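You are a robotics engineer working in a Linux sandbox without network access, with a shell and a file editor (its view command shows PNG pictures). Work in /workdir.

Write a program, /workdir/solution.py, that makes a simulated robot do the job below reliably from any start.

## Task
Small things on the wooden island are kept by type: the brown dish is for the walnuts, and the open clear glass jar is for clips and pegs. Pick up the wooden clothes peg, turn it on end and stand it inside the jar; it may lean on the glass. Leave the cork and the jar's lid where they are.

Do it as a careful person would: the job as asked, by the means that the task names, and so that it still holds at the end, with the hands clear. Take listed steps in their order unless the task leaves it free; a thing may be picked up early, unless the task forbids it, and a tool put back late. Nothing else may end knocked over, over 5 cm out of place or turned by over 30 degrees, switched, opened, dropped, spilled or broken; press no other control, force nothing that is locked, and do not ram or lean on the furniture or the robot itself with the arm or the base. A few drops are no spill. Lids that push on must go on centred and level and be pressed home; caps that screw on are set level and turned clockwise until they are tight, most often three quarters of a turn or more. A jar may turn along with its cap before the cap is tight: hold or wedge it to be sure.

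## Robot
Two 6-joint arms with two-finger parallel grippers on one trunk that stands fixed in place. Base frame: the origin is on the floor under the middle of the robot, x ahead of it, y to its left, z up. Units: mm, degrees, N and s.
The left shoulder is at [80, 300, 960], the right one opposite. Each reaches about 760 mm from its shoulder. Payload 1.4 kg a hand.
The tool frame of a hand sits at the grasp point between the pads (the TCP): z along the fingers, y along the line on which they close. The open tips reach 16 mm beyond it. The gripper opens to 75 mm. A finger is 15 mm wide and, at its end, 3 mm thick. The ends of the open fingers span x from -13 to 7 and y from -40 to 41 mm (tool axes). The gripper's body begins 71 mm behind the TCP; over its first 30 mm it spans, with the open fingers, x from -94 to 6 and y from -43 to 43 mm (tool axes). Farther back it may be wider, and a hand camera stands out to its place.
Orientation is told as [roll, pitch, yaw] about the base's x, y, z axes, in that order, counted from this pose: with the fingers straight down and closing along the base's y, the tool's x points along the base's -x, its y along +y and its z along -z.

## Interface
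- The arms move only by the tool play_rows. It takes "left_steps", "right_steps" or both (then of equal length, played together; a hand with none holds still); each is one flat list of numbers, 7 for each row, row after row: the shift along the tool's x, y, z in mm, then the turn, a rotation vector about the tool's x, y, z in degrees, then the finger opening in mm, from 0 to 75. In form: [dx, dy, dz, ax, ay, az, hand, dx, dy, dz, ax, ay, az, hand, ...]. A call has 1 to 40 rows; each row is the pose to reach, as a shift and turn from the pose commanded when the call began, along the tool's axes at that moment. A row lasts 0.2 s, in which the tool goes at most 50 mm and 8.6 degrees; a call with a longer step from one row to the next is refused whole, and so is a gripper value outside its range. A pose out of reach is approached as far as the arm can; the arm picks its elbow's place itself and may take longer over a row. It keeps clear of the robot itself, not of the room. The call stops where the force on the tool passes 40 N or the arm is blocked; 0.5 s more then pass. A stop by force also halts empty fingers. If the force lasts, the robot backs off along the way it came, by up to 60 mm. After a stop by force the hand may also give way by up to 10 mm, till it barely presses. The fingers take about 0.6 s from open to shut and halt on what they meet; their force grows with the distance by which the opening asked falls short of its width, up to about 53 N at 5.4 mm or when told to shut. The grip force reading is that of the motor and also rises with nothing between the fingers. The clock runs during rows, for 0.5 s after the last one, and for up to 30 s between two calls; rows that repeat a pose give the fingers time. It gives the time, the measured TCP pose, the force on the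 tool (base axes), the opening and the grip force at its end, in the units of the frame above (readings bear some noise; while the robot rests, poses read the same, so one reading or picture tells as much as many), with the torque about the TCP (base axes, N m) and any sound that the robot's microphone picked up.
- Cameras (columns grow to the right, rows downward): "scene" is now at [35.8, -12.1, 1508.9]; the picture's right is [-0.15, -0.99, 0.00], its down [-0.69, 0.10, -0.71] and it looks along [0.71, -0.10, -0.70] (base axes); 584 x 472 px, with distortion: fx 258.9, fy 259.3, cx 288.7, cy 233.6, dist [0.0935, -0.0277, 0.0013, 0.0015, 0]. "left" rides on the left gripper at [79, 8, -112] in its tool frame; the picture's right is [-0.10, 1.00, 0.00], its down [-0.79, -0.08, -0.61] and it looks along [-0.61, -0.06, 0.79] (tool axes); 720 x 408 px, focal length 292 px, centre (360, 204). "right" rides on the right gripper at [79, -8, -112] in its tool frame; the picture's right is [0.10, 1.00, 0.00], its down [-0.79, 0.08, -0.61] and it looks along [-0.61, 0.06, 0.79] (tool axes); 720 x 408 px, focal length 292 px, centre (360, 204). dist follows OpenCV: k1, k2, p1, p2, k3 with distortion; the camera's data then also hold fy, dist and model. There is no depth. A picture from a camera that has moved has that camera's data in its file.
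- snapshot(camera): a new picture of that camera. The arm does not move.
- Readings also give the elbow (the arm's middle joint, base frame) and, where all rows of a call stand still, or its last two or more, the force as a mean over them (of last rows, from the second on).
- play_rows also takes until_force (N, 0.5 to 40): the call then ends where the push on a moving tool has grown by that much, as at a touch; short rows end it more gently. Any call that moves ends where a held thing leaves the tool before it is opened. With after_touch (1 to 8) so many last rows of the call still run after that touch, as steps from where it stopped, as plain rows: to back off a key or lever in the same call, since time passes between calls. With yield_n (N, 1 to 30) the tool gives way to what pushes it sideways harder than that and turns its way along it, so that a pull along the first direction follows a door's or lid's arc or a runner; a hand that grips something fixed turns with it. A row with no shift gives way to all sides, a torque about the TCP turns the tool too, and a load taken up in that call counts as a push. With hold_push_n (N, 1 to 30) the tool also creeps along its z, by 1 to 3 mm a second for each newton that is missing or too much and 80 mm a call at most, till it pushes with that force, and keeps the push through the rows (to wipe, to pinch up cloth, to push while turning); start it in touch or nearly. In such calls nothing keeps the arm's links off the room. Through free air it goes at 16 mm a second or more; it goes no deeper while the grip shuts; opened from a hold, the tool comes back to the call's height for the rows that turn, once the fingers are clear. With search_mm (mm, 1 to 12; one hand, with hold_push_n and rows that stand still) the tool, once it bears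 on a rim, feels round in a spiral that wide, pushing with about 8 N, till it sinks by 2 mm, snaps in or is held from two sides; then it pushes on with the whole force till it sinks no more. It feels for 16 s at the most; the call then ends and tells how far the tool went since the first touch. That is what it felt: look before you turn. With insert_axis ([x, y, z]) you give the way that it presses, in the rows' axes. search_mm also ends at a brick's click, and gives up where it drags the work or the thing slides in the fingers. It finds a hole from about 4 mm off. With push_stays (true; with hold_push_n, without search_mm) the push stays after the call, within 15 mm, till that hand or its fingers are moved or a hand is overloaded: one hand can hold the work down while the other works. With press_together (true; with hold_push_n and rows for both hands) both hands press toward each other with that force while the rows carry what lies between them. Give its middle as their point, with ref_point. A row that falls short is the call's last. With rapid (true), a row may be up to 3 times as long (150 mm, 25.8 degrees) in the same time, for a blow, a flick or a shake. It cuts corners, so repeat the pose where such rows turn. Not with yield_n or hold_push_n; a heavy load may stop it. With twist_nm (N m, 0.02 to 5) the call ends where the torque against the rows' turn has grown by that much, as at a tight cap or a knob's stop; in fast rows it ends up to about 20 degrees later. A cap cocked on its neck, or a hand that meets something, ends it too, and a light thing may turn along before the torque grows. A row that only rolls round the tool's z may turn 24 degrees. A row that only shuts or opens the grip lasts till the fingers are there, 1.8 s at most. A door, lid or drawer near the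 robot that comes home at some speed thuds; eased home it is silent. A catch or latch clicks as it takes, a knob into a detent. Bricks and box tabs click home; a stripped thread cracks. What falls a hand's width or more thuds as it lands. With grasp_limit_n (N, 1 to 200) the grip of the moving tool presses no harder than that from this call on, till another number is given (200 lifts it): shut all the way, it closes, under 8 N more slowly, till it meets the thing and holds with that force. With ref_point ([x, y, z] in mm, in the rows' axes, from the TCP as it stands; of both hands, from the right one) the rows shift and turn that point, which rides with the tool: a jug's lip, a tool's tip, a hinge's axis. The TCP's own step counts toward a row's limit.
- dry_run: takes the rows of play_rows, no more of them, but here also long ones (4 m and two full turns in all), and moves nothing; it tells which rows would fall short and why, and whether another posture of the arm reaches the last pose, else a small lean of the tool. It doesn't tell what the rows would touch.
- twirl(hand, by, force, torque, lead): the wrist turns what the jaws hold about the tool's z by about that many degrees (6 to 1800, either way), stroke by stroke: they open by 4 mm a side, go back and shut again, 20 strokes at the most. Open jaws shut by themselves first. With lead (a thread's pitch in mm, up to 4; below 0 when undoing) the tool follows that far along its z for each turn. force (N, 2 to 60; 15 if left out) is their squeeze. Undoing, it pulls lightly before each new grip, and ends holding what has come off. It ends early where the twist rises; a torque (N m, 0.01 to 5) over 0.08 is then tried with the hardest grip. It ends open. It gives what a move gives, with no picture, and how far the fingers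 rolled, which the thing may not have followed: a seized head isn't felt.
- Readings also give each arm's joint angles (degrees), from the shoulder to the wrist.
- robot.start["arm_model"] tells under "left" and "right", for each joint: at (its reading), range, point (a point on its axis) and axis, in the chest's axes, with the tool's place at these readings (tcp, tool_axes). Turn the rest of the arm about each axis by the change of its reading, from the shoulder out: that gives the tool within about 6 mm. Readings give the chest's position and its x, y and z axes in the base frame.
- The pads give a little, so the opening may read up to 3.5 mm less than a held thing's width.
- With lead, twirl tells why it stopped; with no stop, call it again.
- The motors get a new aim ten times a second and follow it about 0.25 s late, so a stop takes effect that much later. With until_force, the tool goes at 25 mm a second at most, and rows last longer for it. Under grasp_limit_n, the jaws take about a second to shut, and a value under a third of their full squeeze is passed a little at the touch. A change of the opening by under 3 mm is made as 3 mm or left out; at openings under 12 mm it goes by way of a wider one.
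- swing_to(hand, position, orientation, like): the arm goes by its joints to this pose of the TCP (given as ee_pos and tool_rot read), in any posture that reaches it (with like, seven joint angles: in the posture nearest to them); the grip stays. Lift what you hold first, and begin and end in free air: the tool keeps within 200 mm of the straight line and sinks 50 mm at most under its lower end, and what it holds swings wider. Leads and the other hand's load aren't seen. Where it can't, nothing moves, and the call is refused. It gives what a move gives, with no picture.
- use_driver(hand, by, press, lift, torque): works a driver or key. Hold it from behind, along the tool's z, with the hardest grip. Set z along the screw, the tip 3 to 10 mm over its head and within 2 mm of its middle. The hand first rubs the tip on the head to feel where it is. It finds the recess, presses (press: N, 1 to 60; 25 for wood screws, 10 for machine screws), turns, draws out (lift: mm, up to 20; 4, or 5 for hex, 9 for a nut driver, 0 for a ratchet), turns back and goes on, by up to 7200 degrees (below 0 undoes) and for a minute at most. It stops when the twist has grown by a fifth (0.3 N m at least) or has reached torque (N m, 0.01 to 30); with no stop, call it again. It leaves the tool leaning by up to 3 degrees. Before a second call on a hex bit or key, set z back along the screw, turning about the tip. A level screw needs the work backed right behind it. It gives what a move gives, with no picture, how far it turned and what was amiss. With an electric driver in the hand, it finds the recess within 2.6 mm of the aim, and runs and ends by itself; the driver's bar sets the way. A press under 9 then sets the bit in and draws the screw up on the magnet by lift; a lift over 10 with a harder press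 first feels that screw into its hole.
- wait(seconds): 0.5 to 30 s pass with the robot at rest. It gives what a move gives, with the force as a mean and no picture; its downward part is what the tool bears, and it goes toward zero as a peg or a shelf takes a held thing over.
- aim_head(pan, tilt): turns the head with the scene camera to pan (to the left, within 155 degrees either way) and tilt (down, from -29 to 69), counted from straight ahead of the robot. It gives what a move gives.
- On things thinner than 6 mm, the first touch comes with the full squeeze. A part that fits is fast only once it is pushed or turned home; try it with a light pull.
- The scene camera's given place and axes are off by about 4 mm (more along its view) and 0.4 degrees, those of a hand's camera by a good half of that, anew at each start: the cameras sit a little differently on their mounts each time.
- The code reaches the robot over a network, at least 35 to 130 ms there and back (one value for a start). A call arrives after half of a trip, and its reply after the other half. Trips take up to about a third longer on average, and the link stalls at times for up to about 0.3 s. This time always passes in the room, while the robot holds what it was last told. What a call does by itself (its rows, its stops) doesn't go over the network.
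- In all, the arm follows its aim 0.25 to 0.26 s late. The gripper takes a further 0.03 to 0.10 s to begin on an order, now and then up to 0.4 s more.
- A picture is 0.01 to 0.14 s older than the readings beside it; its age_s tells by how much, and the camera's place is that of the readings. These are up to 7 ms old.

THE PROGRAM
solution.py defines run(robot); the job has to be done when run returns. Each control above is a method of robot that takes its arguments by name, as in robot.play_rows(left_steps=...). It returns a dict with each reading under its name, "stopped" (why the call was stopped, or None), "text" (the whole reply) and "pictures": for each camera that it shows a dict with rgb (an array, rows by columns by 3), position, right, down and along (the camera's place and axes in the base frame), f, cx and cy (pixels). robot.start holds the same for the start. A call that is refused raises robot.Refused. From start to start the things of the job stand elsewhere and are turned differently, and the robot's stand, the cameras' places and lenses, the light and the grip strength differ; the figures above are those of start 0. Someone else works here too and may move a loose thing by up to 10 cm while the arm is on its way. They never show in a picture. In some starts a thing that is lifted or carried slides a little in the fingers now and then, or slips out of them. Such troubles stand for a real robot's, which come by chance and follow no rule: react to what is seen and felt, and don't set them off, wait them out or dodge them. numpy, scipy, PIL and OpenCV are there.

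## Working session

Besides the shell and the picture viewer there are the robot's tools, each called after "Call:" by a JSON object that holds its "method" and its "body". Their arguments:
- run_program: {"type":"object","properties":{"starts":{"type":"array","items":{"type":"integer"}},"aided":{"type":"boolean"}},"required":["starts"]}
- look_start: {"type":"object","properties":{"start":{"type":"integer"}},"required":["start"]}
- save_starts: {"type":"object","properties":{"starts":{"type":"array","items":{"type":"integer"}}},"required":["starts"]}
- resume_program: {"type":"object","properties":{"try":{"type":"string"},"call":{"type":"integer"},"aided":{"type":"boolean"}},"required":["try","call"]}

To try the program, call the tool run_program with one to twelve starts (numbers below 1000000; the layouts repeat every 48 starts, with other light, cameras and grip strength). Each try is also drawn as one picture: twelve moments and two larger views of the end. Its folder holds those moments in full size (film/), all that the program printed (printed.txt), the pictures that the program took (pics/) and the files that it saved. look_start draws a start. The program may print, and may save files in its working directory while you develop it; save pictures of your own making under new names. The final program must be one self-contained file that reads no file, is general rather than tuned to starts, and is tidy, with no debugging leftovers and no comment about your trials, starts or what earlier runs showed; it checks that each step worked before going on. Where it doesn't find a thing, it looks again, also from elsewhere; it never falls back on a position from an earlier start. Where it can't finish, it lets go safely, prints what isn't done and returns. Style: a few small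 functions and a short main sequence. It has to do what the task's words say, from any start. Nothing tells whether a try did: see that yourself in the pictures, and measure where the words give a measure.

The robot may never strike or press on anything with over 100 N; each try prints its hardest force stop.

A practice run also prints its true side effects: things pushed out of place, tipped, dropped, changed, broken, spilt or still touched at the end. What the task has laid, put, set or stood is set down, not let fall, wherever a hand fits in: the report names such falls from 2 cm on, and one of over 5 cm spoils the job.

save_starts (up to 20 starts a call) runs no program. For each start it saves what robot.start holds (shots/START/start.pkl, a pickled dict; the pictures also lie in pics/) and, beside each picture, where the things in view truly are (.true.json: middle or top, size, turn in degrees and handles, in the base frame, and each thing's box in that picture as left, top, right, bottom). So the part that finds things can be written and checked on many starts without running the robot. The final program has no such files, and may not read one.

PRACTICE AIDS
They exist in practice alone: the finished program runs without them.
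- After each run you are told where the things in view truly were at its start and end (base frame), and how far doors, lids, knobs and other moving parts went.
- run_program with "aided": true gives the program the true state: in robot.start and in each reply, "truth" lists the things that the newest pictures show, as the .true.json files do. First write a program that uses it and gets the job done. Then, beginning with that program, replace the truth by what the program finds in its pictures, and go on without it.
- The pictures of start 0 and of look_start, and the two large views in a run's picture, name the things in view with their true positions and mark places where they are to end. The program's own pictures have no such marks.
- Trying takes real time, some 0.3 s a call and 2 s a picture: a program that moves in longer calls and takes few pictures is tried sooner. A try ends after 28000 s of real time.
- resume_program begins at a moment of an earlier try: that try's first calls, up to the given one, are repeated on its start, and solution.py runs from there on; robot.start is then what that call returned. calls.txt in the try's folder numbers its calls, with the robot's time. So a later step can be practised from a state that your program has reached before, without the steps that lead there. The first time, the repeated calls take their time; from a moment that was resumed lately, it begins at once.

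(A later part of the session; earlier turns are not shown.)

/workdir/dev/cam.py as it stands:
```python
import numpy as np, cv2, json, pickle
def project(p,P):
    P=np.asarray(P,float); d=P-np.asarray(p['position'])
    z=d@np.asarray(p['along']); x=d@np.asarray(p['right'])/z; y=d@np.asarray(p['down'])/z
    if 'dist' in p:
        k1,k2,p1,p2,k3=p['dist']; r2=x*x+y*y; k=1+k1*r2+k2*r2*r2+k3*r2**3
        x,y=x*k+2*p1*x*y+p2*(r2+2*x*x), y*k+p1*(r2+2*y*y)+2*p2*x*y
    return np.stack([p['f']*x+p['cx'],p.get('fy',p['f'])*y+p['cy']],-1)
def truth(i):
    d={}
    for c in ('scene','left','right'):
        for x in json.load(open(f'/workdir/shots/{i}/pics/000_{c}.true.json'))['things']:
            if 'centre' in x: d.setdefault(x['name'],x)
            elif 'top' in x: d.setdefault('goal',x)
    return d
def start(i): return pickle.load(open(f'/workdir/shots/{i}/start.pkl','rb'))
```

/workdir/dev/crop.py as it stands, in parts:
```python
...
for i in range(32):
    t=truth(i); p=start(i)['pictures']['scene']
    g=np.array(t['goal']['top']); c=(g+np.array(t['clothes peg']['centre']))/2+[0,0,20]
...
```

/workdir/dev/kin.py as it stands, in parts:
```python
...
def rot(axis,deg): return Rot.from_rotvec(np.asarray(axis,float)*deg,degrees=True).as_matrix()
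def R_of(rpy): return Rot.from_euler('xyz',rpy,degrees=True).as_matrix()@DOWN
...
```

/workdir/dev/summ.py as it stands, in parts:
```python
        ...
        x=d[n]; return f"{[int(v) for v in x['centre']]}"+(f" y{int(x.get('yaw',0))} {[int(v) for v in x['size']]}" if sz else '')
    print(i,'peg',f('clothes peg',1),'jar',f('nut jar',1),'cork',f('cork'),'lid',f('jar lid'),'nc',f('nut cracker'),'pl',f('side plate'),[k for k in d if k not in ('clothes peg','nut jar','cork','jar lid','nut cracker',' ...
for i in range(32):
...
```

```bash
cd /workdir; grep -v -E "^(left_|clock|\[\{|$)" runs/004_start0/printed.txt | cut -c1-420; cat > dev/mont.py <<'E'
import cv2,glob,numpy as np,sys
def mont(ims,out,cols=2):
    h=max(i.shape[0] for i in ims); w=max(i.shape[1] for i in ims)
    ims=[cv2.copyMakeBorder(i,0,h-i.shape[0],0,w-i.shape[1],0) for i in ims]
    while len(ims)%cols: ims.append(ims[0]*0)
    cv2.imwrite(out,np.vstack([np.hstack(ims[i:i+cols]) for i in range(0,len(ims),cols)]))
if __name__=='__main__':
    fs=sorted(f for f in glob.glob(sys.argv[1]+'/pics/*.png') if 'scene' not in f and '000_' not in f)
    a,b=(int(sys.argv[2]),int(sys.argv[3])) if len(sys.argv)>2 else (0,99)
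    ims=[]
    for f in fs[a:b]:
        im=cv2.imread(f); cv2.putText(im,f.split('/')[-1],(5,400),0,0.6,(0,255,0),2); ims.append(im)
    print(len(fs)); mont(ims,'/workdir/view/a.png')
E
python3 dev/mont.py runs/004_start0 2 12
```

```text
ik [ 47.   8.   0.  99. -17. 121.  -0.] 136
left n 23 err [-0.3  2.   5.9] [-0.4 -0.1 -0.4] None [-0.1, -0.5, 1.7] 0.0 39.8 [47.0, 7.8, 0.0, 98.3, -16.4, 119.9, 0.2] 5.2 
left n 3 err [ 0.5 -0.7 -0.3] [-0.1 -0.1  0.4] None [0.2, 0.2, 2.0] 0.0 39.6 [47.4, 8.7, 0.0, 98.6, -17.5, 121.1, 0.0] 6.4 
ik [ -4. -14.   0. 111.  -8.  13.   0.] 175
right n 25 err [ 2.6 -1.2 -1. ] [-0.2  0.5 -0.4] None [2.4, -0.4, 1.7] 0.0 39.8 [-4.0, -13.2, 0.0, 110.4, -5.9, 13.2, -0.9] 12.0 
right n 6 err [-4.3  2.6  2.4] [ 0.2 -0.2  0.4] None [-3.0, -1.9, -2.7] 0.0 40.0 [14.1, -1.4, 0.0, 100.4, -9.6, 30.4, 0.4] 13.8 
right n 3 err [-0.9  1.4 -1.5] [0.1 0.3 0.2] None [-3.9, 0.2, -1.6] 0.0 40.2 [13.8, -0.7, 0.0, 100.3, -9.7, 30.3, 0.3] 14.9 
POSE [480.5, -31.1, 1161.0] [173.8, -90.0, 169.8]
left n 3 err [  2.1  -4.3 -19. ] [1.1 1.  0.2] None [1.1, -2.0, -0.4] 12.0 0.1 [45.6, 8.1, 0.0, 97.7, -14.3, 119.0, -0.1] 16.2 
ik [ 51.  12.   0. 100. -22. 124. -90.] 138
left n 20 err [-2.6  7.5 22.8] [-1.9 -1.3  0.2] None [0.4, 0.8, 2.3] 12.0 0.0 [50.5, 10.5, 0.0, 98.2, -20.8, 124.0, -89.8] 20.8 
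left n 3 err [-1.3  4.  15.2] [-2.1 -1.9  0.7] None [0.0, 2.6, 4.2] 12.3 0.7 [50.8, 11.7, 0.0, 99.1, -23.8, 124.8, -90.2] 21.9 
POSE [483.2, -11.9, 1197.2] [92.4, -1.5, -106.0]
left n 20 err [ 7.  -5.7 -7.4] [ 3.6  2.3 -1. ] None [-0.1, 0.2, -0.9] 12.0 0.1 [13.4, -3.0, 0.0, 76.8, 64.5, 100.9, 6.8] 26.6 
ik [19. 19.  0. 60. 58. 90.  0.] 42
right n 16 err [ 1.2 -1.9  7.5] [ 0.6 -1.8  0.1] None [-4.3, -2.1, -3.1] 12.0 0.0 [18.8, 17.7, 0.0, 61.1, 56.3, 89.8, -0.3] 30.4 
right n 4 err [ 3.8 -1.1 -4.5] [-0.5  0.8 -0.2] None [5.3, 0.9, 2.5] 12.0 0.1 [18.9, 17.0, 0.0, 73.0, 48.0, 90.2, -0.1] 31.8 
right n 3 err [ 1.   0.9 -0.7] [-0.3  0.4  0. ] None [4.7, 0.5, 2.0] 12.0 0.0 [19.3, 14.9, 0.0, 82.0, 40.6, 90.2, 0.0] 33.1 
right n 5 err [-5.1 -2.3  6.4] [ 0.5 -1.1  0. ] None [-4.5, -0.9, -3.1] 12.0 0.1 [19.0, 16.8, 0.0, 62.1, 56.9, 89.9, -0.1] 34.8 
ik [19. 50.  0. 14. 99. 90.  0.] -16
right n 12 err [-2.4  0.3 -0.7] [ 1.8 -4.8  0. ] None [-0.4, -0.4, 0.6] 12.0 0.1 [19.2, 40.7, 0.0, 30.1, 86.9, 89.9, 0.2] 37.2 
ik [ 20.  12.   0.  47. 103.  90.   1.] 22
right n 9 err [138.3  43.6 -81.8] [ 1.2 -3.5 -0. ] None [1.3, 0.4, -0.8] 12.0 0.0 [19.4, 35.9, 0.0, 35.6, 87.6, 90.1, 0.2] 38.3 
ik [29. 59.  0. 14. 67. 87. -3.] -25
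left n 15 err [-24.3  16.4  -4. ] [-0.4 -0.4  0.6] None [0.1, -0.2, 1.8] 39.9 0.1 [28.4, 50.9, 0.0, 28.1, 60.4, 87.2, -2.9] 41.9 
left n 4 err [-1.2  1.5 -6.5] [-0.1  0.6 -0. ] None [-2.8, 1.7, -0.7] 39.9 0.0 [28.5, 61.4, 0.0, 20.2, 58.8, 86.9, -3.2] 43.3 
left n 3 err [ 2.4 -3.  -4.8] [ 0.4  0.6 -0.2] None [3.3, -0.9, 0.6] 39.9 0.1 [28.9, 60.9, 0.0, 25.4, 54.3, 87.3, -3.4] 44.6 
left n 4 err [ 1.8 -3.1  0. ] [ 0.4  0.5 -0.1] stopped in row 2 (left hand): the force on the tool changed by as much as was asked; the commanded pose now lies on the row's line, as far along as the tool got [-3.8, 2.9, -3.1] 39.9 0.0 [28.9, 59.3, 0.0, 29.9, 51.5, 87.3, -3.3] 45.6 
left n 5 err [ 1.8 -3.   6.6] [ 0.1 -0.  -0.2] stopped in row 2 (left hand): the force on the tool changed by as much as was asked; the commanded pose now lies on the row's line, as far along as the tool got [-0.9, 2.0, -0.1] 39.9 0.0 [28.9, 57.1, 0.0, 34.5, 48.3, 87.3, -3.3] 46.5 
left n 6 err [ 0.8 -2.5 13.5] [ 0.   0.  -0.2] stopped in row 2 (left hand): the force on the tool changed by as much as was asked; the commanded pose now lies on the row's line, as far along as the tool got [-2.9, 2.1, -1.9] 39.9 0.0 [28.9, 56.3, 0.0, 36.4, 47.2, 87.3, -3.3] 47.3 
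left n 8 err [ 1.2 -2.6 19.2] [-0.  -0.2 -0.1] stopped in row 2 (left hand): the force on the tool changed by as much as was asked; the commanded pose now lies on the row's line, as far along as the tool got [-3.4, 1.4, -1.7] 39.9 0.0 [28.9, 55.8, 0.0, 38.1, 45.9, 87.3, -3.3] 48.3 
left n 3 err [-0.4  0.3  2.2] [-0.1 -0.3 -0.1] None [-4.7, 3.2, -2.2] 10.8 52.8 [28.9, 55.8, 0.0, 37.2, 46.7, 87.3, -3.3] 49.5 
left n 3 err [-0.4  0.1  2.7] [-0.2 -0.4 -0.1] None [-3.8, 1.6, -0.5] 10.8 52.9 [28.9, 55.8, 0.0, 37.1, 46.8, 87.3, -3.3] 50.7 
left n 4 err [ -0.7  -0.1 -14.2] [-0.6 -1.2 -0.2] None [-5.4, 2.4, -1.0] 10.8 52.9 [28.9, 59.4, 0.0, 23.3, 56.1, 87.3, -3.3] 51.7 
12
```

View /workdir/view/a.png

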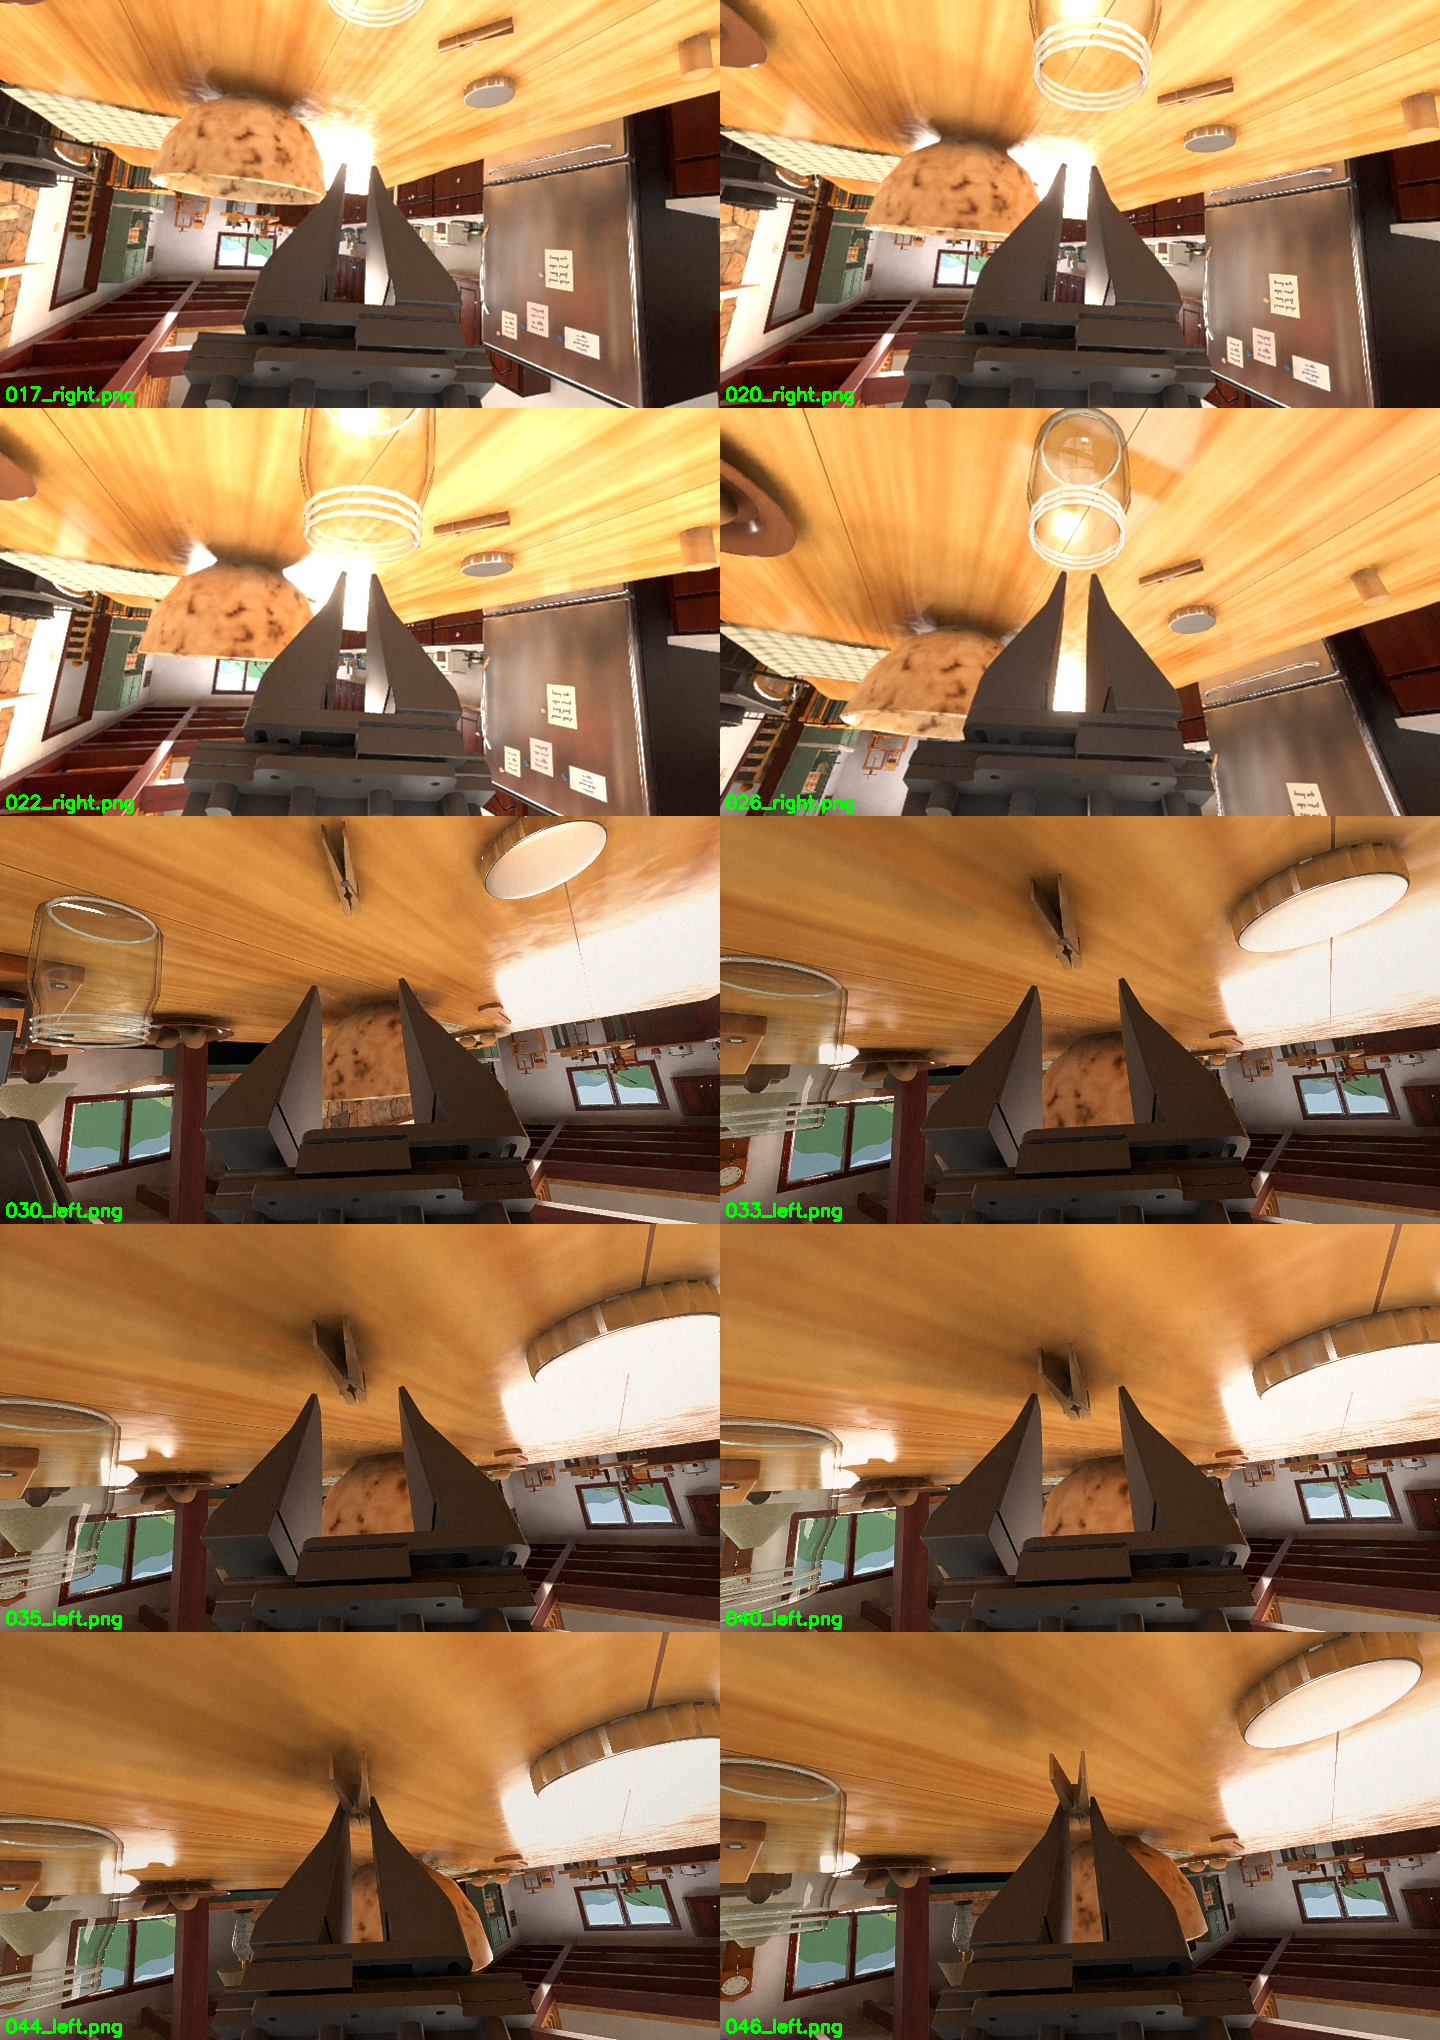

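```bash
cd /workdir; cat >> dev/cam.py <<'E'
def load(path):
    p=json.load(open(path[:-4]+'.json')); p['rgb']=cv2.imread(path)[...,::-1].copy()
    for k in ('position','right','down','along'): p[k]=np.array(p[k])
    return p
def rectify(p,o,a,b,ar,br,s):
    A,B=np.meshgrid(np.arange(ar[0],ar[1],1/s),np.arange(br[0],br[1],1/s))
    uv=project(p,np.asarray(o)+A[...,None]*a+B[...,None]*b).astype(np.float32)
    return cv2.remap(p['rgb'],uv[...,0],uv[...,1],cv2.INTER_CUBIC)
E
python3 - <<'E'
import sys,glob; sys.path.insert(0,'/workdir/dev')
from kin import *; from cam import *
fs=sorted(f for f in glob.glob('/workdir/runs/004_start0/pics/*right.png'))[1:3]
out=[]
for f,(p,r),k in zip(fs,(([480.5, -31.1, 1161.0],[173.8, -90.0, 169.8]),([483.2, -11.9, 1197.2],[92.4, -1.5, -106.0])),(0,1)):
    P=load(f); R=R_of(r)
    im=rectify(P,p,R[:,2],R[:,k],(-170,40),(-110,110) if k==0 else (-55,55),4)
    im=(255*(im/255)**0.6).astype(np.uint8)
    b0=-110 if k==0 else -55
    for z in range(-170,40,10): cv2.line(im,((z+170)*4,0),((z+170)*4,9999),(0,255,0) if z==0 else (0,120,255),1) if z%20==0 else None
    for x in range(-100,110,20): cv2.line(im,(0,(x-b0)*4),(9999,(x-b0)*4),(0,255,0) if x==0 else (0,120,255),1)
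    out.append(im)
cv2.imwrite('/workdir/view/a.png',np.vstack(out)[...,::-1])
E
```

```text
(no output)
```

View /workdir/view/a.png

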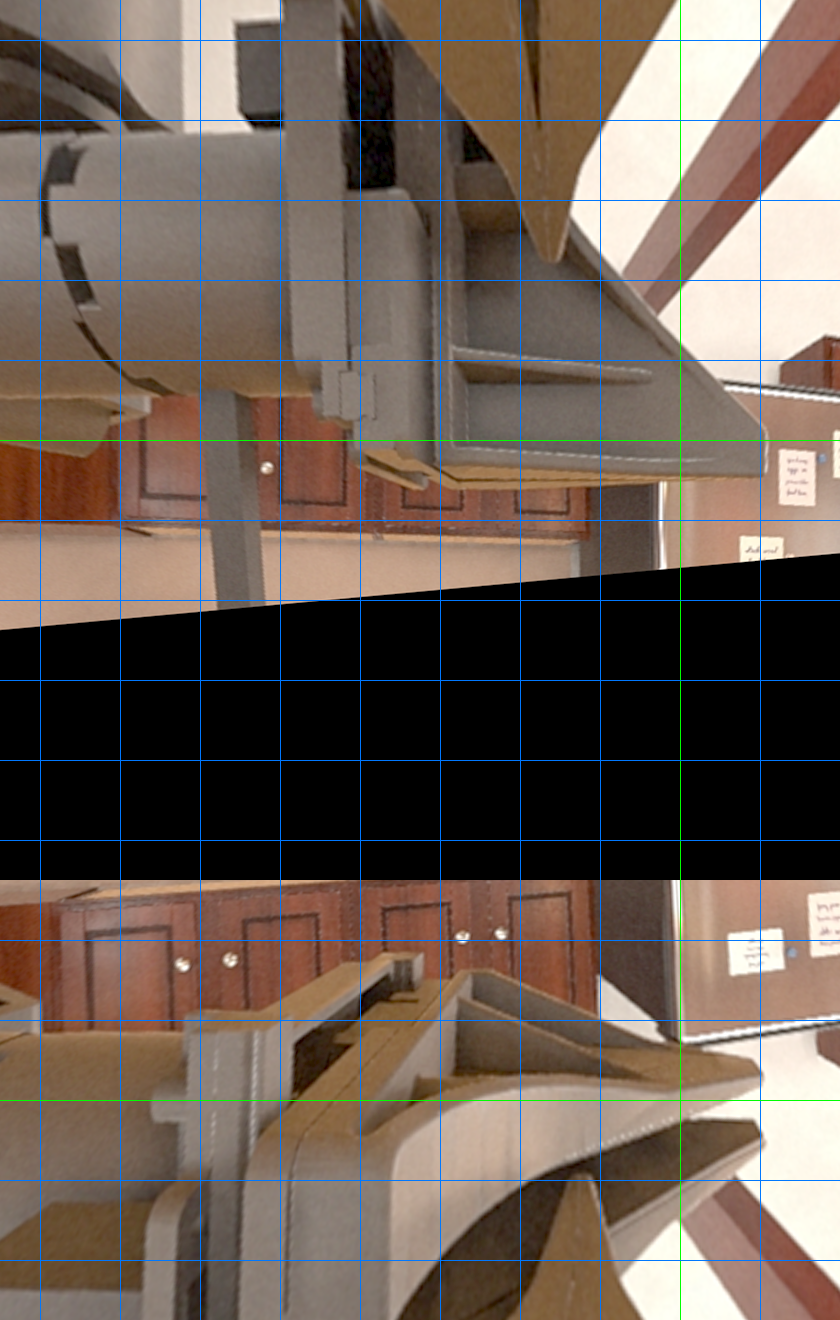

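```bash
cd /workdir; cat > dev/rect.py <<'E'
import sys; sys.path.insert(0,'/workdir/dev')
from cam import *; from mont import mont
ims=[]
for i in (0,5,7,11,13,14,19,23,25,26,31,4):
    p=start(i)['pictures']['scene']
    im=rectify(p,[0,0,920],np.array([0,-1.,0]),np.array([-1.,0,0]),(-500,500),(-950,-200),0.45)
    cv2.putText(im,str(i),(5,20),0,0.7,(0,0,255),2); ims.append(im[...,::-1])
mont(ims,'/workdir/view/a.png',4)
print([truth(i)['nut cracker']['yaw'] for i in range(32)])
E
python3 dev/rect.py
```

```text
[-90.0, -90.0, -90.0, -90.0, -90.0, -90.0, -90.0, -90.0, -90.0, -90.0, -90.0, -90.0, -90.0, -90.0, -90.0, -90.0, -90.0, -90.0, -90.0, -90.0, -90.0, -90.0, -90.0, -90.0, -90.0, -90.0, -90.0, -90.0, -90.0, -90.0, -90.0, -90.0]
```

View /workdir/view/a.png

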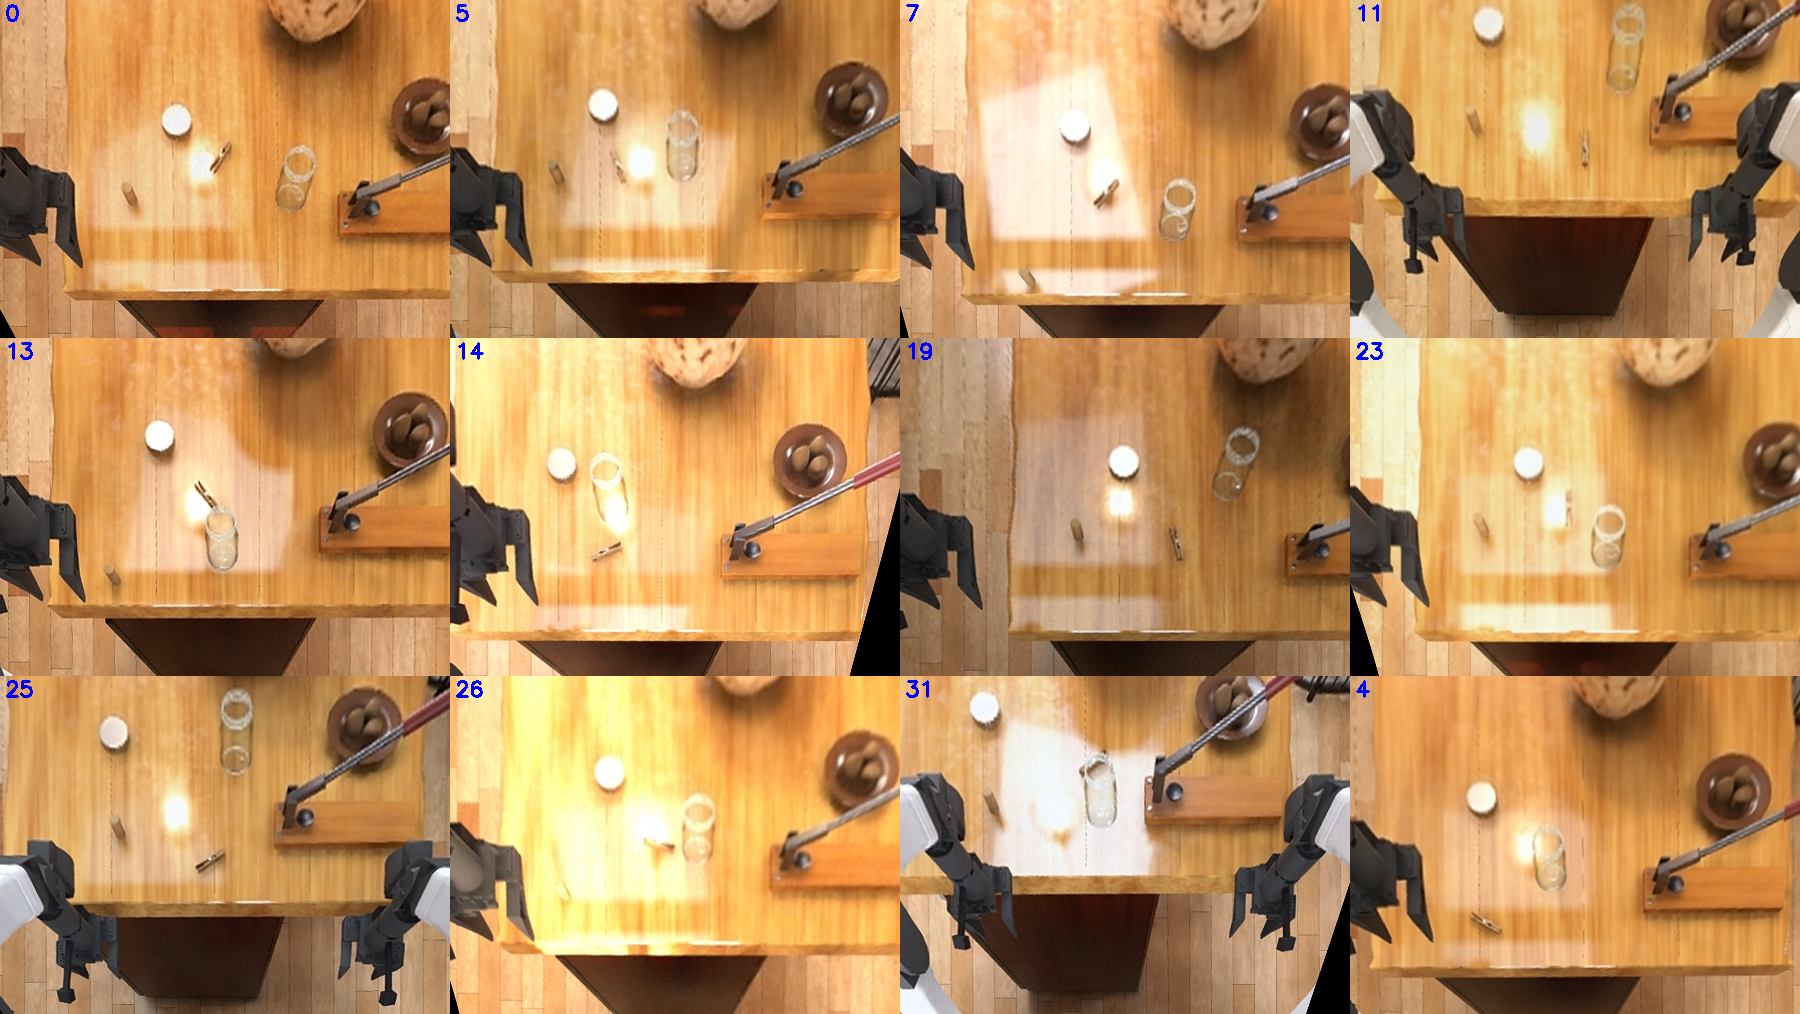

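Call:
{"method": "save_starts", "body": {"starts": [48,49,50,51,52,53,54,55,56,57,58,59,60,61,62,63]}}

```text
shots/48: start.pkl, pics/000_scene.true.json, pics/000_right.true.json, pics/000_left.true.json
shots/49: start.pkl, pics/000_scene.true.json, pics/000_right.true.json, pics/000_left.true.json
shots/50: start.pkl, pics/000_scene.true.json, pics/000_right.true.json, pics/000_left.true.json
shots/51: start.pkl, pics/000_scene.true.json, pics/000_right.true.json, pics/000_left.true.json
shots/52: start.pkl, pics/000_scene.true.json, pics/000_right.true.json, pics/000_left.true.json
shots/53: start.pkl, pics/000_scene.true.json, pics/000_right.true.json, pics/000_left.true.json
shots/54: start.pkl, pics/000_scene.true.json, pics/000_right.true.json, pics/000_left.true.json
shots/55: start.pkl, pics/000_scene.true.json, pics/000_right.true.json, pics/000_left.true.json
shots/56: start.pkl, pics/000_scene.true.json, pics/000_right.true.json, pics/000_left.true.json
shots/57: start.pkl, pics/000_scene.true.json, pics/000_right.true.json, pics/000_left.true.json
shots/58: start.pkl, pics/000_scene.true.json, pics/000_right.true.json, pics/000_left.true.json
shots/59: start.pkl, pics/000_scene.true.json, pics/000_right.true.json, pics/000_left.true.json
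shots/60: start.pkl, pics/000_scene.true.json, pics/000_right.true.json, pics/000_left.true.json
shots/61: start.pkl, pics/000_scene.true.json, pics/000_right.true.json, pics/000_left.true.json
shots/62: start.pkl, pics/000_scene.true.json, pics/000_right.true.json, pics/000_left.true.json
shots/63: start.pkl, pics/000_scene.true.json, pics/000_right.true.json, pics/000_left.true.json
```

Call:
{"method": "save_starts", "body": {"starts": [64,65,66,67,68,69,70,71,72,73,74,75,76,77,78,79]}}

```text
shots/64: start.pkl, pics/000_scene.true.json, pics/000_right.true.json, pics/000_left.true.json
shots/65: start.pkl, pics/000_scene.true.json, pics/000_right.true.json, pics/000_left.true.json
shots/66: start.pkl, pics/000_scene.true.json, pics/000_right.true.json, pics/000_left.true.json
shots/67: start.pkl, pics/000_scene.true.json, pics/000_right.true.json, pics/000_left.true.json
shots/68: start.pkl, pics/000_scene.true.json, pics/000_right.true.json, pics/000_left.true.json
shots/69: start.pkl, pics/000_scene.true.json, pics/000_right.true.json, pics/000_left.true.json
shots/70: start.pkl, pics/000_scene.true.json, pics/000_right.true.json, pics/000_left.true.json
shots/71: start.pkl, pics/000_scene.true.json, pics/000_right.true.json, pics/000_left.true.json
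shots/72: start.pkl, pics/000_scene.true.json, pics/000_right.true.json, pics/000_left.true.json
shots/73: start.pkl, pics/000_scene.true.json, pics/000_right.true.json, pics/000_left.true.json
shots/74: start.pkl, pics/000_scene.true.json, pics/000_right.true.json, pics/000_left.true.json
shots/75: start.pkl, pics/000_scene.true.json, pics/000_right.true.json, pics/000_left.true.json
shots/76: start.pkl, pics/000_scene.true.json, pics/000_right.true.json, pics/000_left.true.json
shots/77: start.pkl, pics/000_scene.true.json, pics/000_right.true.json, pics/000_left.true.json
shots/78: start.pkl, pics/000_scene.true.json, pics/000_right.true.json, pics/000_left.true.json
shots/79: start.pkl, pics/000_scene.true.json, pics/000_right.true.json, pics/000_left.true.json
```

Call:
{"method": "save_starts", "body": {"starts": [96,97,98,99,100,101,102,103,104,105,106,107,108,109,110,111]}}

```text
shots/96: start.pkl, pics/000_scene.true.json, pics/000_right.true.json, pics/000_left.true.json
shots/97: start.pkl, pics/000_scene.true.json, pics/000_right.true.json, pics/000_left.true.json
shots/98: start.pkl, pics/000_scene.true.json, pics/000_right.true.json, pics/000_left.true.json
shots/99: start.pkl, pics/000_scene.true.json, pics/000_right.true.json, pics/000_left.true.json
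shots/100: start.pkl, pics/000_scene.true.json, pics/000_right.true.json, pics/000_left.true.json
shots/101: start.pkl, pics/000_scene.true.json, pics/000_right.true.json, pics/000_left.true.json
shots/102: start.pkl, pics/000_scene.true.json, pics/000_right.true.json, pics/000_left.true.json
shots/103: start.pkl, pics/000_scene.true.json, pics/000_right.true.json, pics/000_left.true.json
shots/104: start.pkl, pics/000_scene.true.json, pics/000_right.true.json, pics/000_left.true.json
shots/105: start.pkl, pics/000_scene.true.json, pics/000_right.true.json, pics/000_left.true.json
shots/106: start.pkl, pics/000_scene.true.json, pics/000_right.true.json, pics/000_left.true.json
shots/107: start.pkl, pics/000_scene.true.json, pics/000_right.true.json, pics/000_left.true.json
shots/108: start.pkl, pics/000_scene.true.json, pics/000_right.true.json, pics/000_left.true.json
shots/109: start.pkl, pics/000_scene.true.json, pics/000_right.true.json, pics/000_left.true.json
shots/110: start.pkl, pics/000_scene.true.json, pics/000_right.true.json, pics/000_left.true.json
shots/111: start.pkl, pics/000_scene.true.json, pics/000_right.true.json, pics/000_left.true.json
```

Call:
{"method": "save_starts", "body": {"starts": [112,113,114,115,116,117,118,119,120,121,122,123,124,125,126,127]}}

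```text
shots/112: start.pkl, pics/000_scene.true.json, pics/000_right.true.json, pics/000_left.true.json
shots/113: start.pkl, pics/000_scene.true.json, pics/000_right.true.json, pics/000_left.true.json
shots/114: start.pkl, pics/000_scene.true.json, pics/000_right.true.json, pics/000_left.true.json
shots/115: start.pkl, pics/000_scene.true.json, pics/000_right.true.json, pics/000_left.true.json
shots/116: start.pkl, pics/000_scene.true.json, pics/000_right.true.json, pics/000_left.true.json
shots/117: start.pkl, pics/000_scene.true.json, pics/000_right.true.json, pics/000_left.true.json
shots/118: start.pkl, pics/000_scene.true.json, pics/000_right.true.json, pics/000_left.true.json
shots/119: start.pkl, pics/000_scene.true.json, pics/000_right.true.json, pics/000_left.true.json
shots/120: start.pkl, pics/000_scene.true.json, pics/000_right.true.json, pics/000_left.true.json
shots/121: start.pkl, pics/000_scene.true.json, pics/000_right.true.json, pics/000_left.true.json
shots/122: start.pkl, pics/000_scene.true.json, pics/000_right.true.json, pics/000_left.true.json
shots/123: start.pkl, pics/000_scene.true.json, pics/000_right.true.json, pics/000_left.true.json
shots/124: start.pkl, pics/000_scene.true.json, pics/000_right.true.json, pics/000_left.true.json
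shots/125: start.pkl, pics/000_scene.true.json, pics/000_right.true.json, pics/000_left.true.json
shots/126: start.pkl, pics/000_scene.true.json, pics/000_right.true.json, pics/000_left.true.json
shots/127: start.pkl, pics/000_scene.true.json, pics/000_right.true.json, pics/000_left.true.json
```

```bash
cd /workdir; python3 - <<'E'
import sys,glob; sys.path.insert(0,'/workdir/dev')
from cam import *; from mont import mont
for i in (0,48,96,11,59,107): 
    t=truth(i); print(i,t['clothes peg']['centre'],t['clothes peg']['yaw'],t['goal']['top'],t['nut cracker']['centre'])
ims=[]
for f,box in (('026_right',(290,0,430,175)),('020_right',(295,0,450,130)),('030_left',(10,60,180,250))):
    im=cv2.imread(f'runs/004_start0/pics/{f}.png')[box[1]:box[3],box[0]:box[2]]
    ims.append(cv2.resize(im,None,fx=3.5,fy=3.5,interpolation=cv2.INTER_CUBIC))
mont(ims,'view/a.png',3)
E
```

```text
0 [589.0, 4.0, 925.0] -33.0 [501.0, -147.0, 924.0] [460.0, -400.0, 957.0]
48 [589.0, 4.0, 925.0] -33.0 [501.0, -147.0, 924.0] [460.0, -400.0, 957.0]
96 [589.0, 4.0, 925.0] -33.0 [501.0, -147.0, 924.0] [460.0, -400.0, 957.0]
11 [607.0, -8.0, 925.0] -176.0 [755.0, -88.0, 924.0] [660.0, -300.0, 957.0]
59 [607.0, -8.0, 925.0] -176.0 [755.0, -88.0, 924.0] [660.0, -300.0, 957.0]
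107 [607.0, -8.0, 925.0] -176.0 [755.0, -88.0, 924.0] [660.0, -300.0, 957.0]
```

View /workdir/view/a.png

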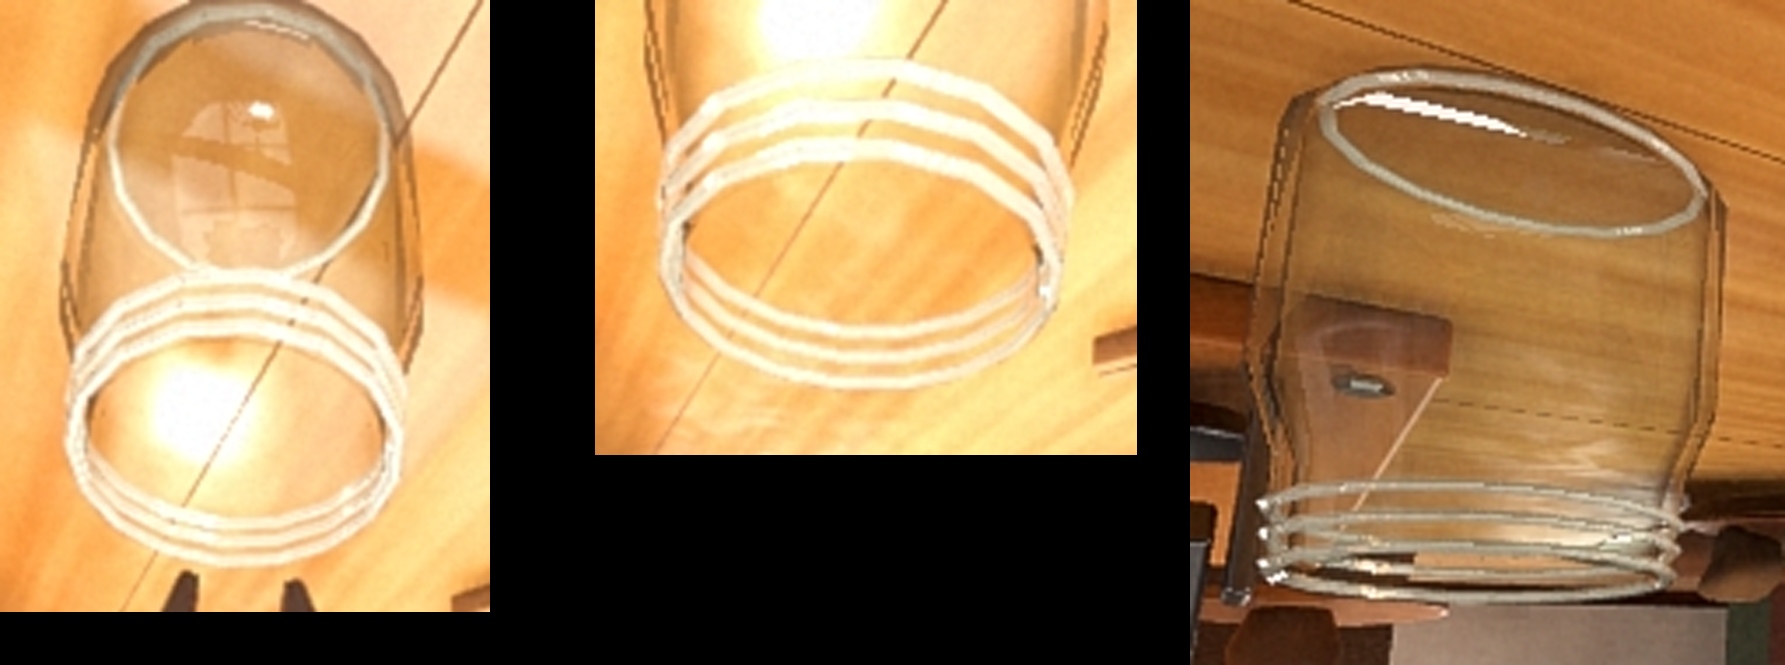

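```bash
cd /workdir; cat > dev/jarfit.py <<'E'
import sys,glob; sys.path.insert(0,'/workdir/dev')
from cam import *; from kin import *; from mont import mont
from scipy.optimize import minimize
from scipy.ndimage import map_coordinates
np.set_printoptions(precision=2,suppress=True)
views=[load(f'/workdir/runs/004_start0/pics/{f}.png') for f in ('026_right','022_right','030_left')]
t=np.linspace(0,2*np.pi,90,endpoint=False)
def pts(g,v):
    P=np.concatenate([np.stack([r*np.cos(t),r*np.sin(t),0*t+z],1) for r,z in g])
    return P@rot([v[3],v[4],0],1).T+np.array([501,-147,1009])+v[:3]
def feat(p,s):
    b=cv2.GaussianBlur(p['rgb'][...,2].astype(np.float32),(0,0),0.7)
    th=cv2.morphologyEx(b,cv2.MORPH_TOPHAT,cv2.getStructuringElement(2,(11,11)))
    return cv2.GaussianBlur(np.tanh(th/50),(0,0),s)
def sc(p,F,g,v):
    uv=project(p,pts(g,v)); return map_coordinates(F,uv.T[::-1],order=1).mean()
g=np.array([(27,-1.3),(28,-6.5),(28,-11.5),(29,-85.)])
rng=np.random.default_rng(0); V=[]
for p in views:
    F=feat(p,2); c=rng.normal(size=(6000,5))*[7,7,7,3,3]; s=np.array([sc(p,F,g,v) for v in c])
    F=feat(p,1); res=[minimize(lambda v:-sc(p,F,g,v),v,method='Powell') for v in c[np.argsort(-s)[:8]]]
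    r=min(res,key=lambda r:r.fun); print(r.x,r.fun); V.append(r.x)
Fs=[feat(p,0.8) for p in views]
def G(x): return np.array([(x[0],-1.3),(x[1],x[2]),(x[3],x[4]),(x[5],-85)])
x=np.r_[27,28,-6.5,28,-11.5,29,np.ravel(V)]
r=minimize(lambda x:-sum(sc(p,F,G(x),x[6+5*k:11+5*k]) for k,(p,F) in enumerate(zip(views,Fs))),x,method='BFGS',options={'eps':0.02})
x=r.x; print(G(x),x[6:].reshape(-1,5),r.fun)
ims=[]
for k,(p,box) in enumerate(zip(views,((290,0,430,175),(290,0,450,160),(10,60,180,250)))):
    im=cv2.resize(p['rgb'][box[1]:box[3],box[0]:box[2],::-1],None,fx=3,fy=3,interpolation=cv2.INTER_CUBIC)
    for u in (project(p,pts(G(x),x[6+5*k:11+5*k]))-box[:2]+.5)*3: cv2.circle(im,tuple(u.astype(int)),1,(255,0,0),-1)
    ims.append(im)
mont(ims,'/workdir/view/a.png',3)
E
python3 dev/jarfit.py
```

```text
[-0.94 -1.5   0.41 -0.61  0.43] -0.6190975
[-0.37 -0.66  1.35 -0.66  0.6 ] -0.53848267
[ 4.31 -4.08 10.89 -1.39  0.82] -0.63452375
[[ 26.98  -1.3 ]
 [ 27.44  -6.13]
 [ 28.   -11.22]
 [ 28.2  -85.  ]] [[-1.96 -1.85  1.38 -0.62  0.31]
 [-0.08 -0.51  0.96 -0.49  0.12]
 [ 4.06 -2.97 10.93 -1.77  0.69]] -1.9147449
```

View /workdir/view/a.png

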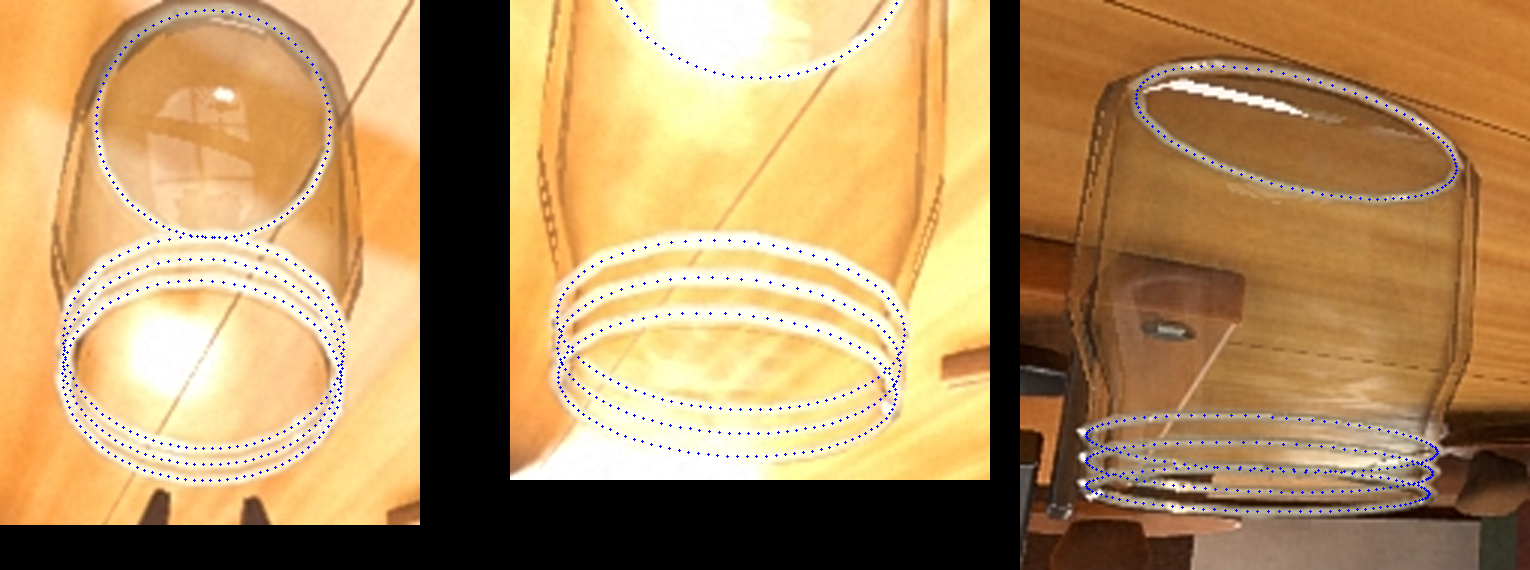

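```bash
cd /workdir; cat > dev/det.py <<'E'
import sys,glob,time; sys.path.insert(0,'/workdir/dev')
from cam import *; from kin import *; from mont import mont
TABLE=920.; CELL=2.
XS=np.arange(240,960,CELL); YS=np.arange(-520,520,CELL)
GRID=np.stack(np.meshgrid(XS,YS,indexing='ij'),-1)
RINGS=[(27,87.7),(27.5,82.8),(28,77.8),(28.2,4)]
IDS=sorted(int(f.split('/')[-1]) for f in glob.glob('/workdir/shots/*'))
def plan_view(pic,image,height):
    uv=project(pic,np.dstack([GRID,np.full(GRID.shape[:2],TABLE+height)])).astype(np.float32)
    return cv2.remap(image,uv,None,cv2.INTER_CUBIC,borderMode=cv2.BORDER_REPLICATE)
def disc(n): return cv2.getStructuringElement(cv2.MORPH_ELLIPSE,(n,n))
def blur(im,s): return cv2.GaussianBlur(im,(0,0),s)
def jar_map(pic):
    b=blur(pic['rgb'][...,2].astype(np.float32),0.5)
    F=np.tanh(cv2.morphologyEx(b,cv2.MORPH_TOPHAT,disc(7))/30)
    k=np.arange(-22,23)*CELL; rr=np.hypot(*np.meshgrid(k,k))
    out=[]
    for r,h in RINGS:
        on=np.exp(-((rr-r)/2.5)**2); off=np.exp(-((rr-r-12)/3)**2)+np.exp(-((rr-r+14)/3)**2)
        out.append(cv2.filter2D(plan_view(pic,F,h),-1,on/on.sum()-off/off.sum()))
    return out
def peaks(S,n=3,rad=20):
    S=S.copy(); o=[]
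    for _ in range(n):
        i,j=np.unravel_index(S.argmax(),S.shape); o.append((S[i,j],XS[i],YS[j],i,j)); S[max(i-rad,0):i+rad,max(j-rad,0):j+rad]=-9
    return o
if __name__=='__main__':
    rows=[]
    for i in IDS:
        p=start(i)['pictures']['scene']; g=np.array(truth(i)['goal']['top'][:2])
        o=jar_map(p); S=(o[0]+o[1]+o[2])/3+o[3]
        pk=peaks(S); good=[q for q in pk if np.hypot(q[1]-g[0],q[2]-g[1])<25]; bad=[q for q in pk if q not in good]
        rows.append((good[0][0] if good else 0,bad[0][0],i,*(np.array(good[0][1:3])-g if good else (0,0)),*bad[0][1:3]))
    R=np.array(rows); np.set_printoptions(precision=2,suppress=True,linewidth=150)
    print(R[np.argsort(R[:,0]-R[:,1])][:10]); print(np.median(R,0),R[:,3:5].std(0),np.abs(R[:,3:5]).max(0),R[:,1].max())
E
time python3 dev/det.py
```

```text
[[   0.      0.48  126.      0.      0.    806.   -520.  ]
 [   0.      0.47  124.      0.      0.    572.   -362.  ]
 [   0.      0.43    4.      0.      0.    576.     56.  ]
 [   0.      0.36   52.      0.      0.    578.     58.  ]
 [   0.31    0.33   13.      5.     -6.    332.    -46.  ]
 [   0.42    0.43   62.      2.      5.    864.   -520.  ]
 [   0.36    0.37   31.      5.      7.    958.   -456.  ]
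 [   0.37    0.37  127.     -3.     -3.    958.   -460.  ]
 [   0.33    0.33   28.     14.      4.    580.   -372.  ]
 [   0.57    0.53   14.     -2.     -1.    652.    156.  ]]
[  0.96   0.46  63.5    2.     0.   636.   -93.  ] [6.29 4.73] [18. 14.] 0.6070789098739624
real	0m6.943s
user	0m5.900s
sys	0m1.579s
```

```bash
cd /workdir; cat > dev/show.py <<'E'
import sys; sys.path.insert(0,'/workdir/dev')
from cam import *; from mont import mont
ims=[]
for i in map(int,sys.argv[2:]):
    t=truth(i); p=start(i)['pictures']['scene']
    c=np.array(t['goal']['top'])+[0,0,40] if sys.argv[1]=='jar' else np.array(t['clothes peg']['centre'])
    u,v=project(p,c).astype(int)
    a=p['rgb'][v-28:v+28,u-24:u+24]
    im=np.vstack([a[...,::-1],np.dstack([a[...,2]]*3)])
    im=cv2.resize(im,None,fx=4,fy=4,interpolation=cv2.INTER_CUBIC)
    cv2.putText(im,str(i),(5,20),0,0.7,(255,0,0),2); ims.append(im)
mont(ims,'/workdir/view/a.png',9)
E
python3 dev/show.py jar 126 124 4 52 13 62 31 127 28
```

```text
(no output)
```

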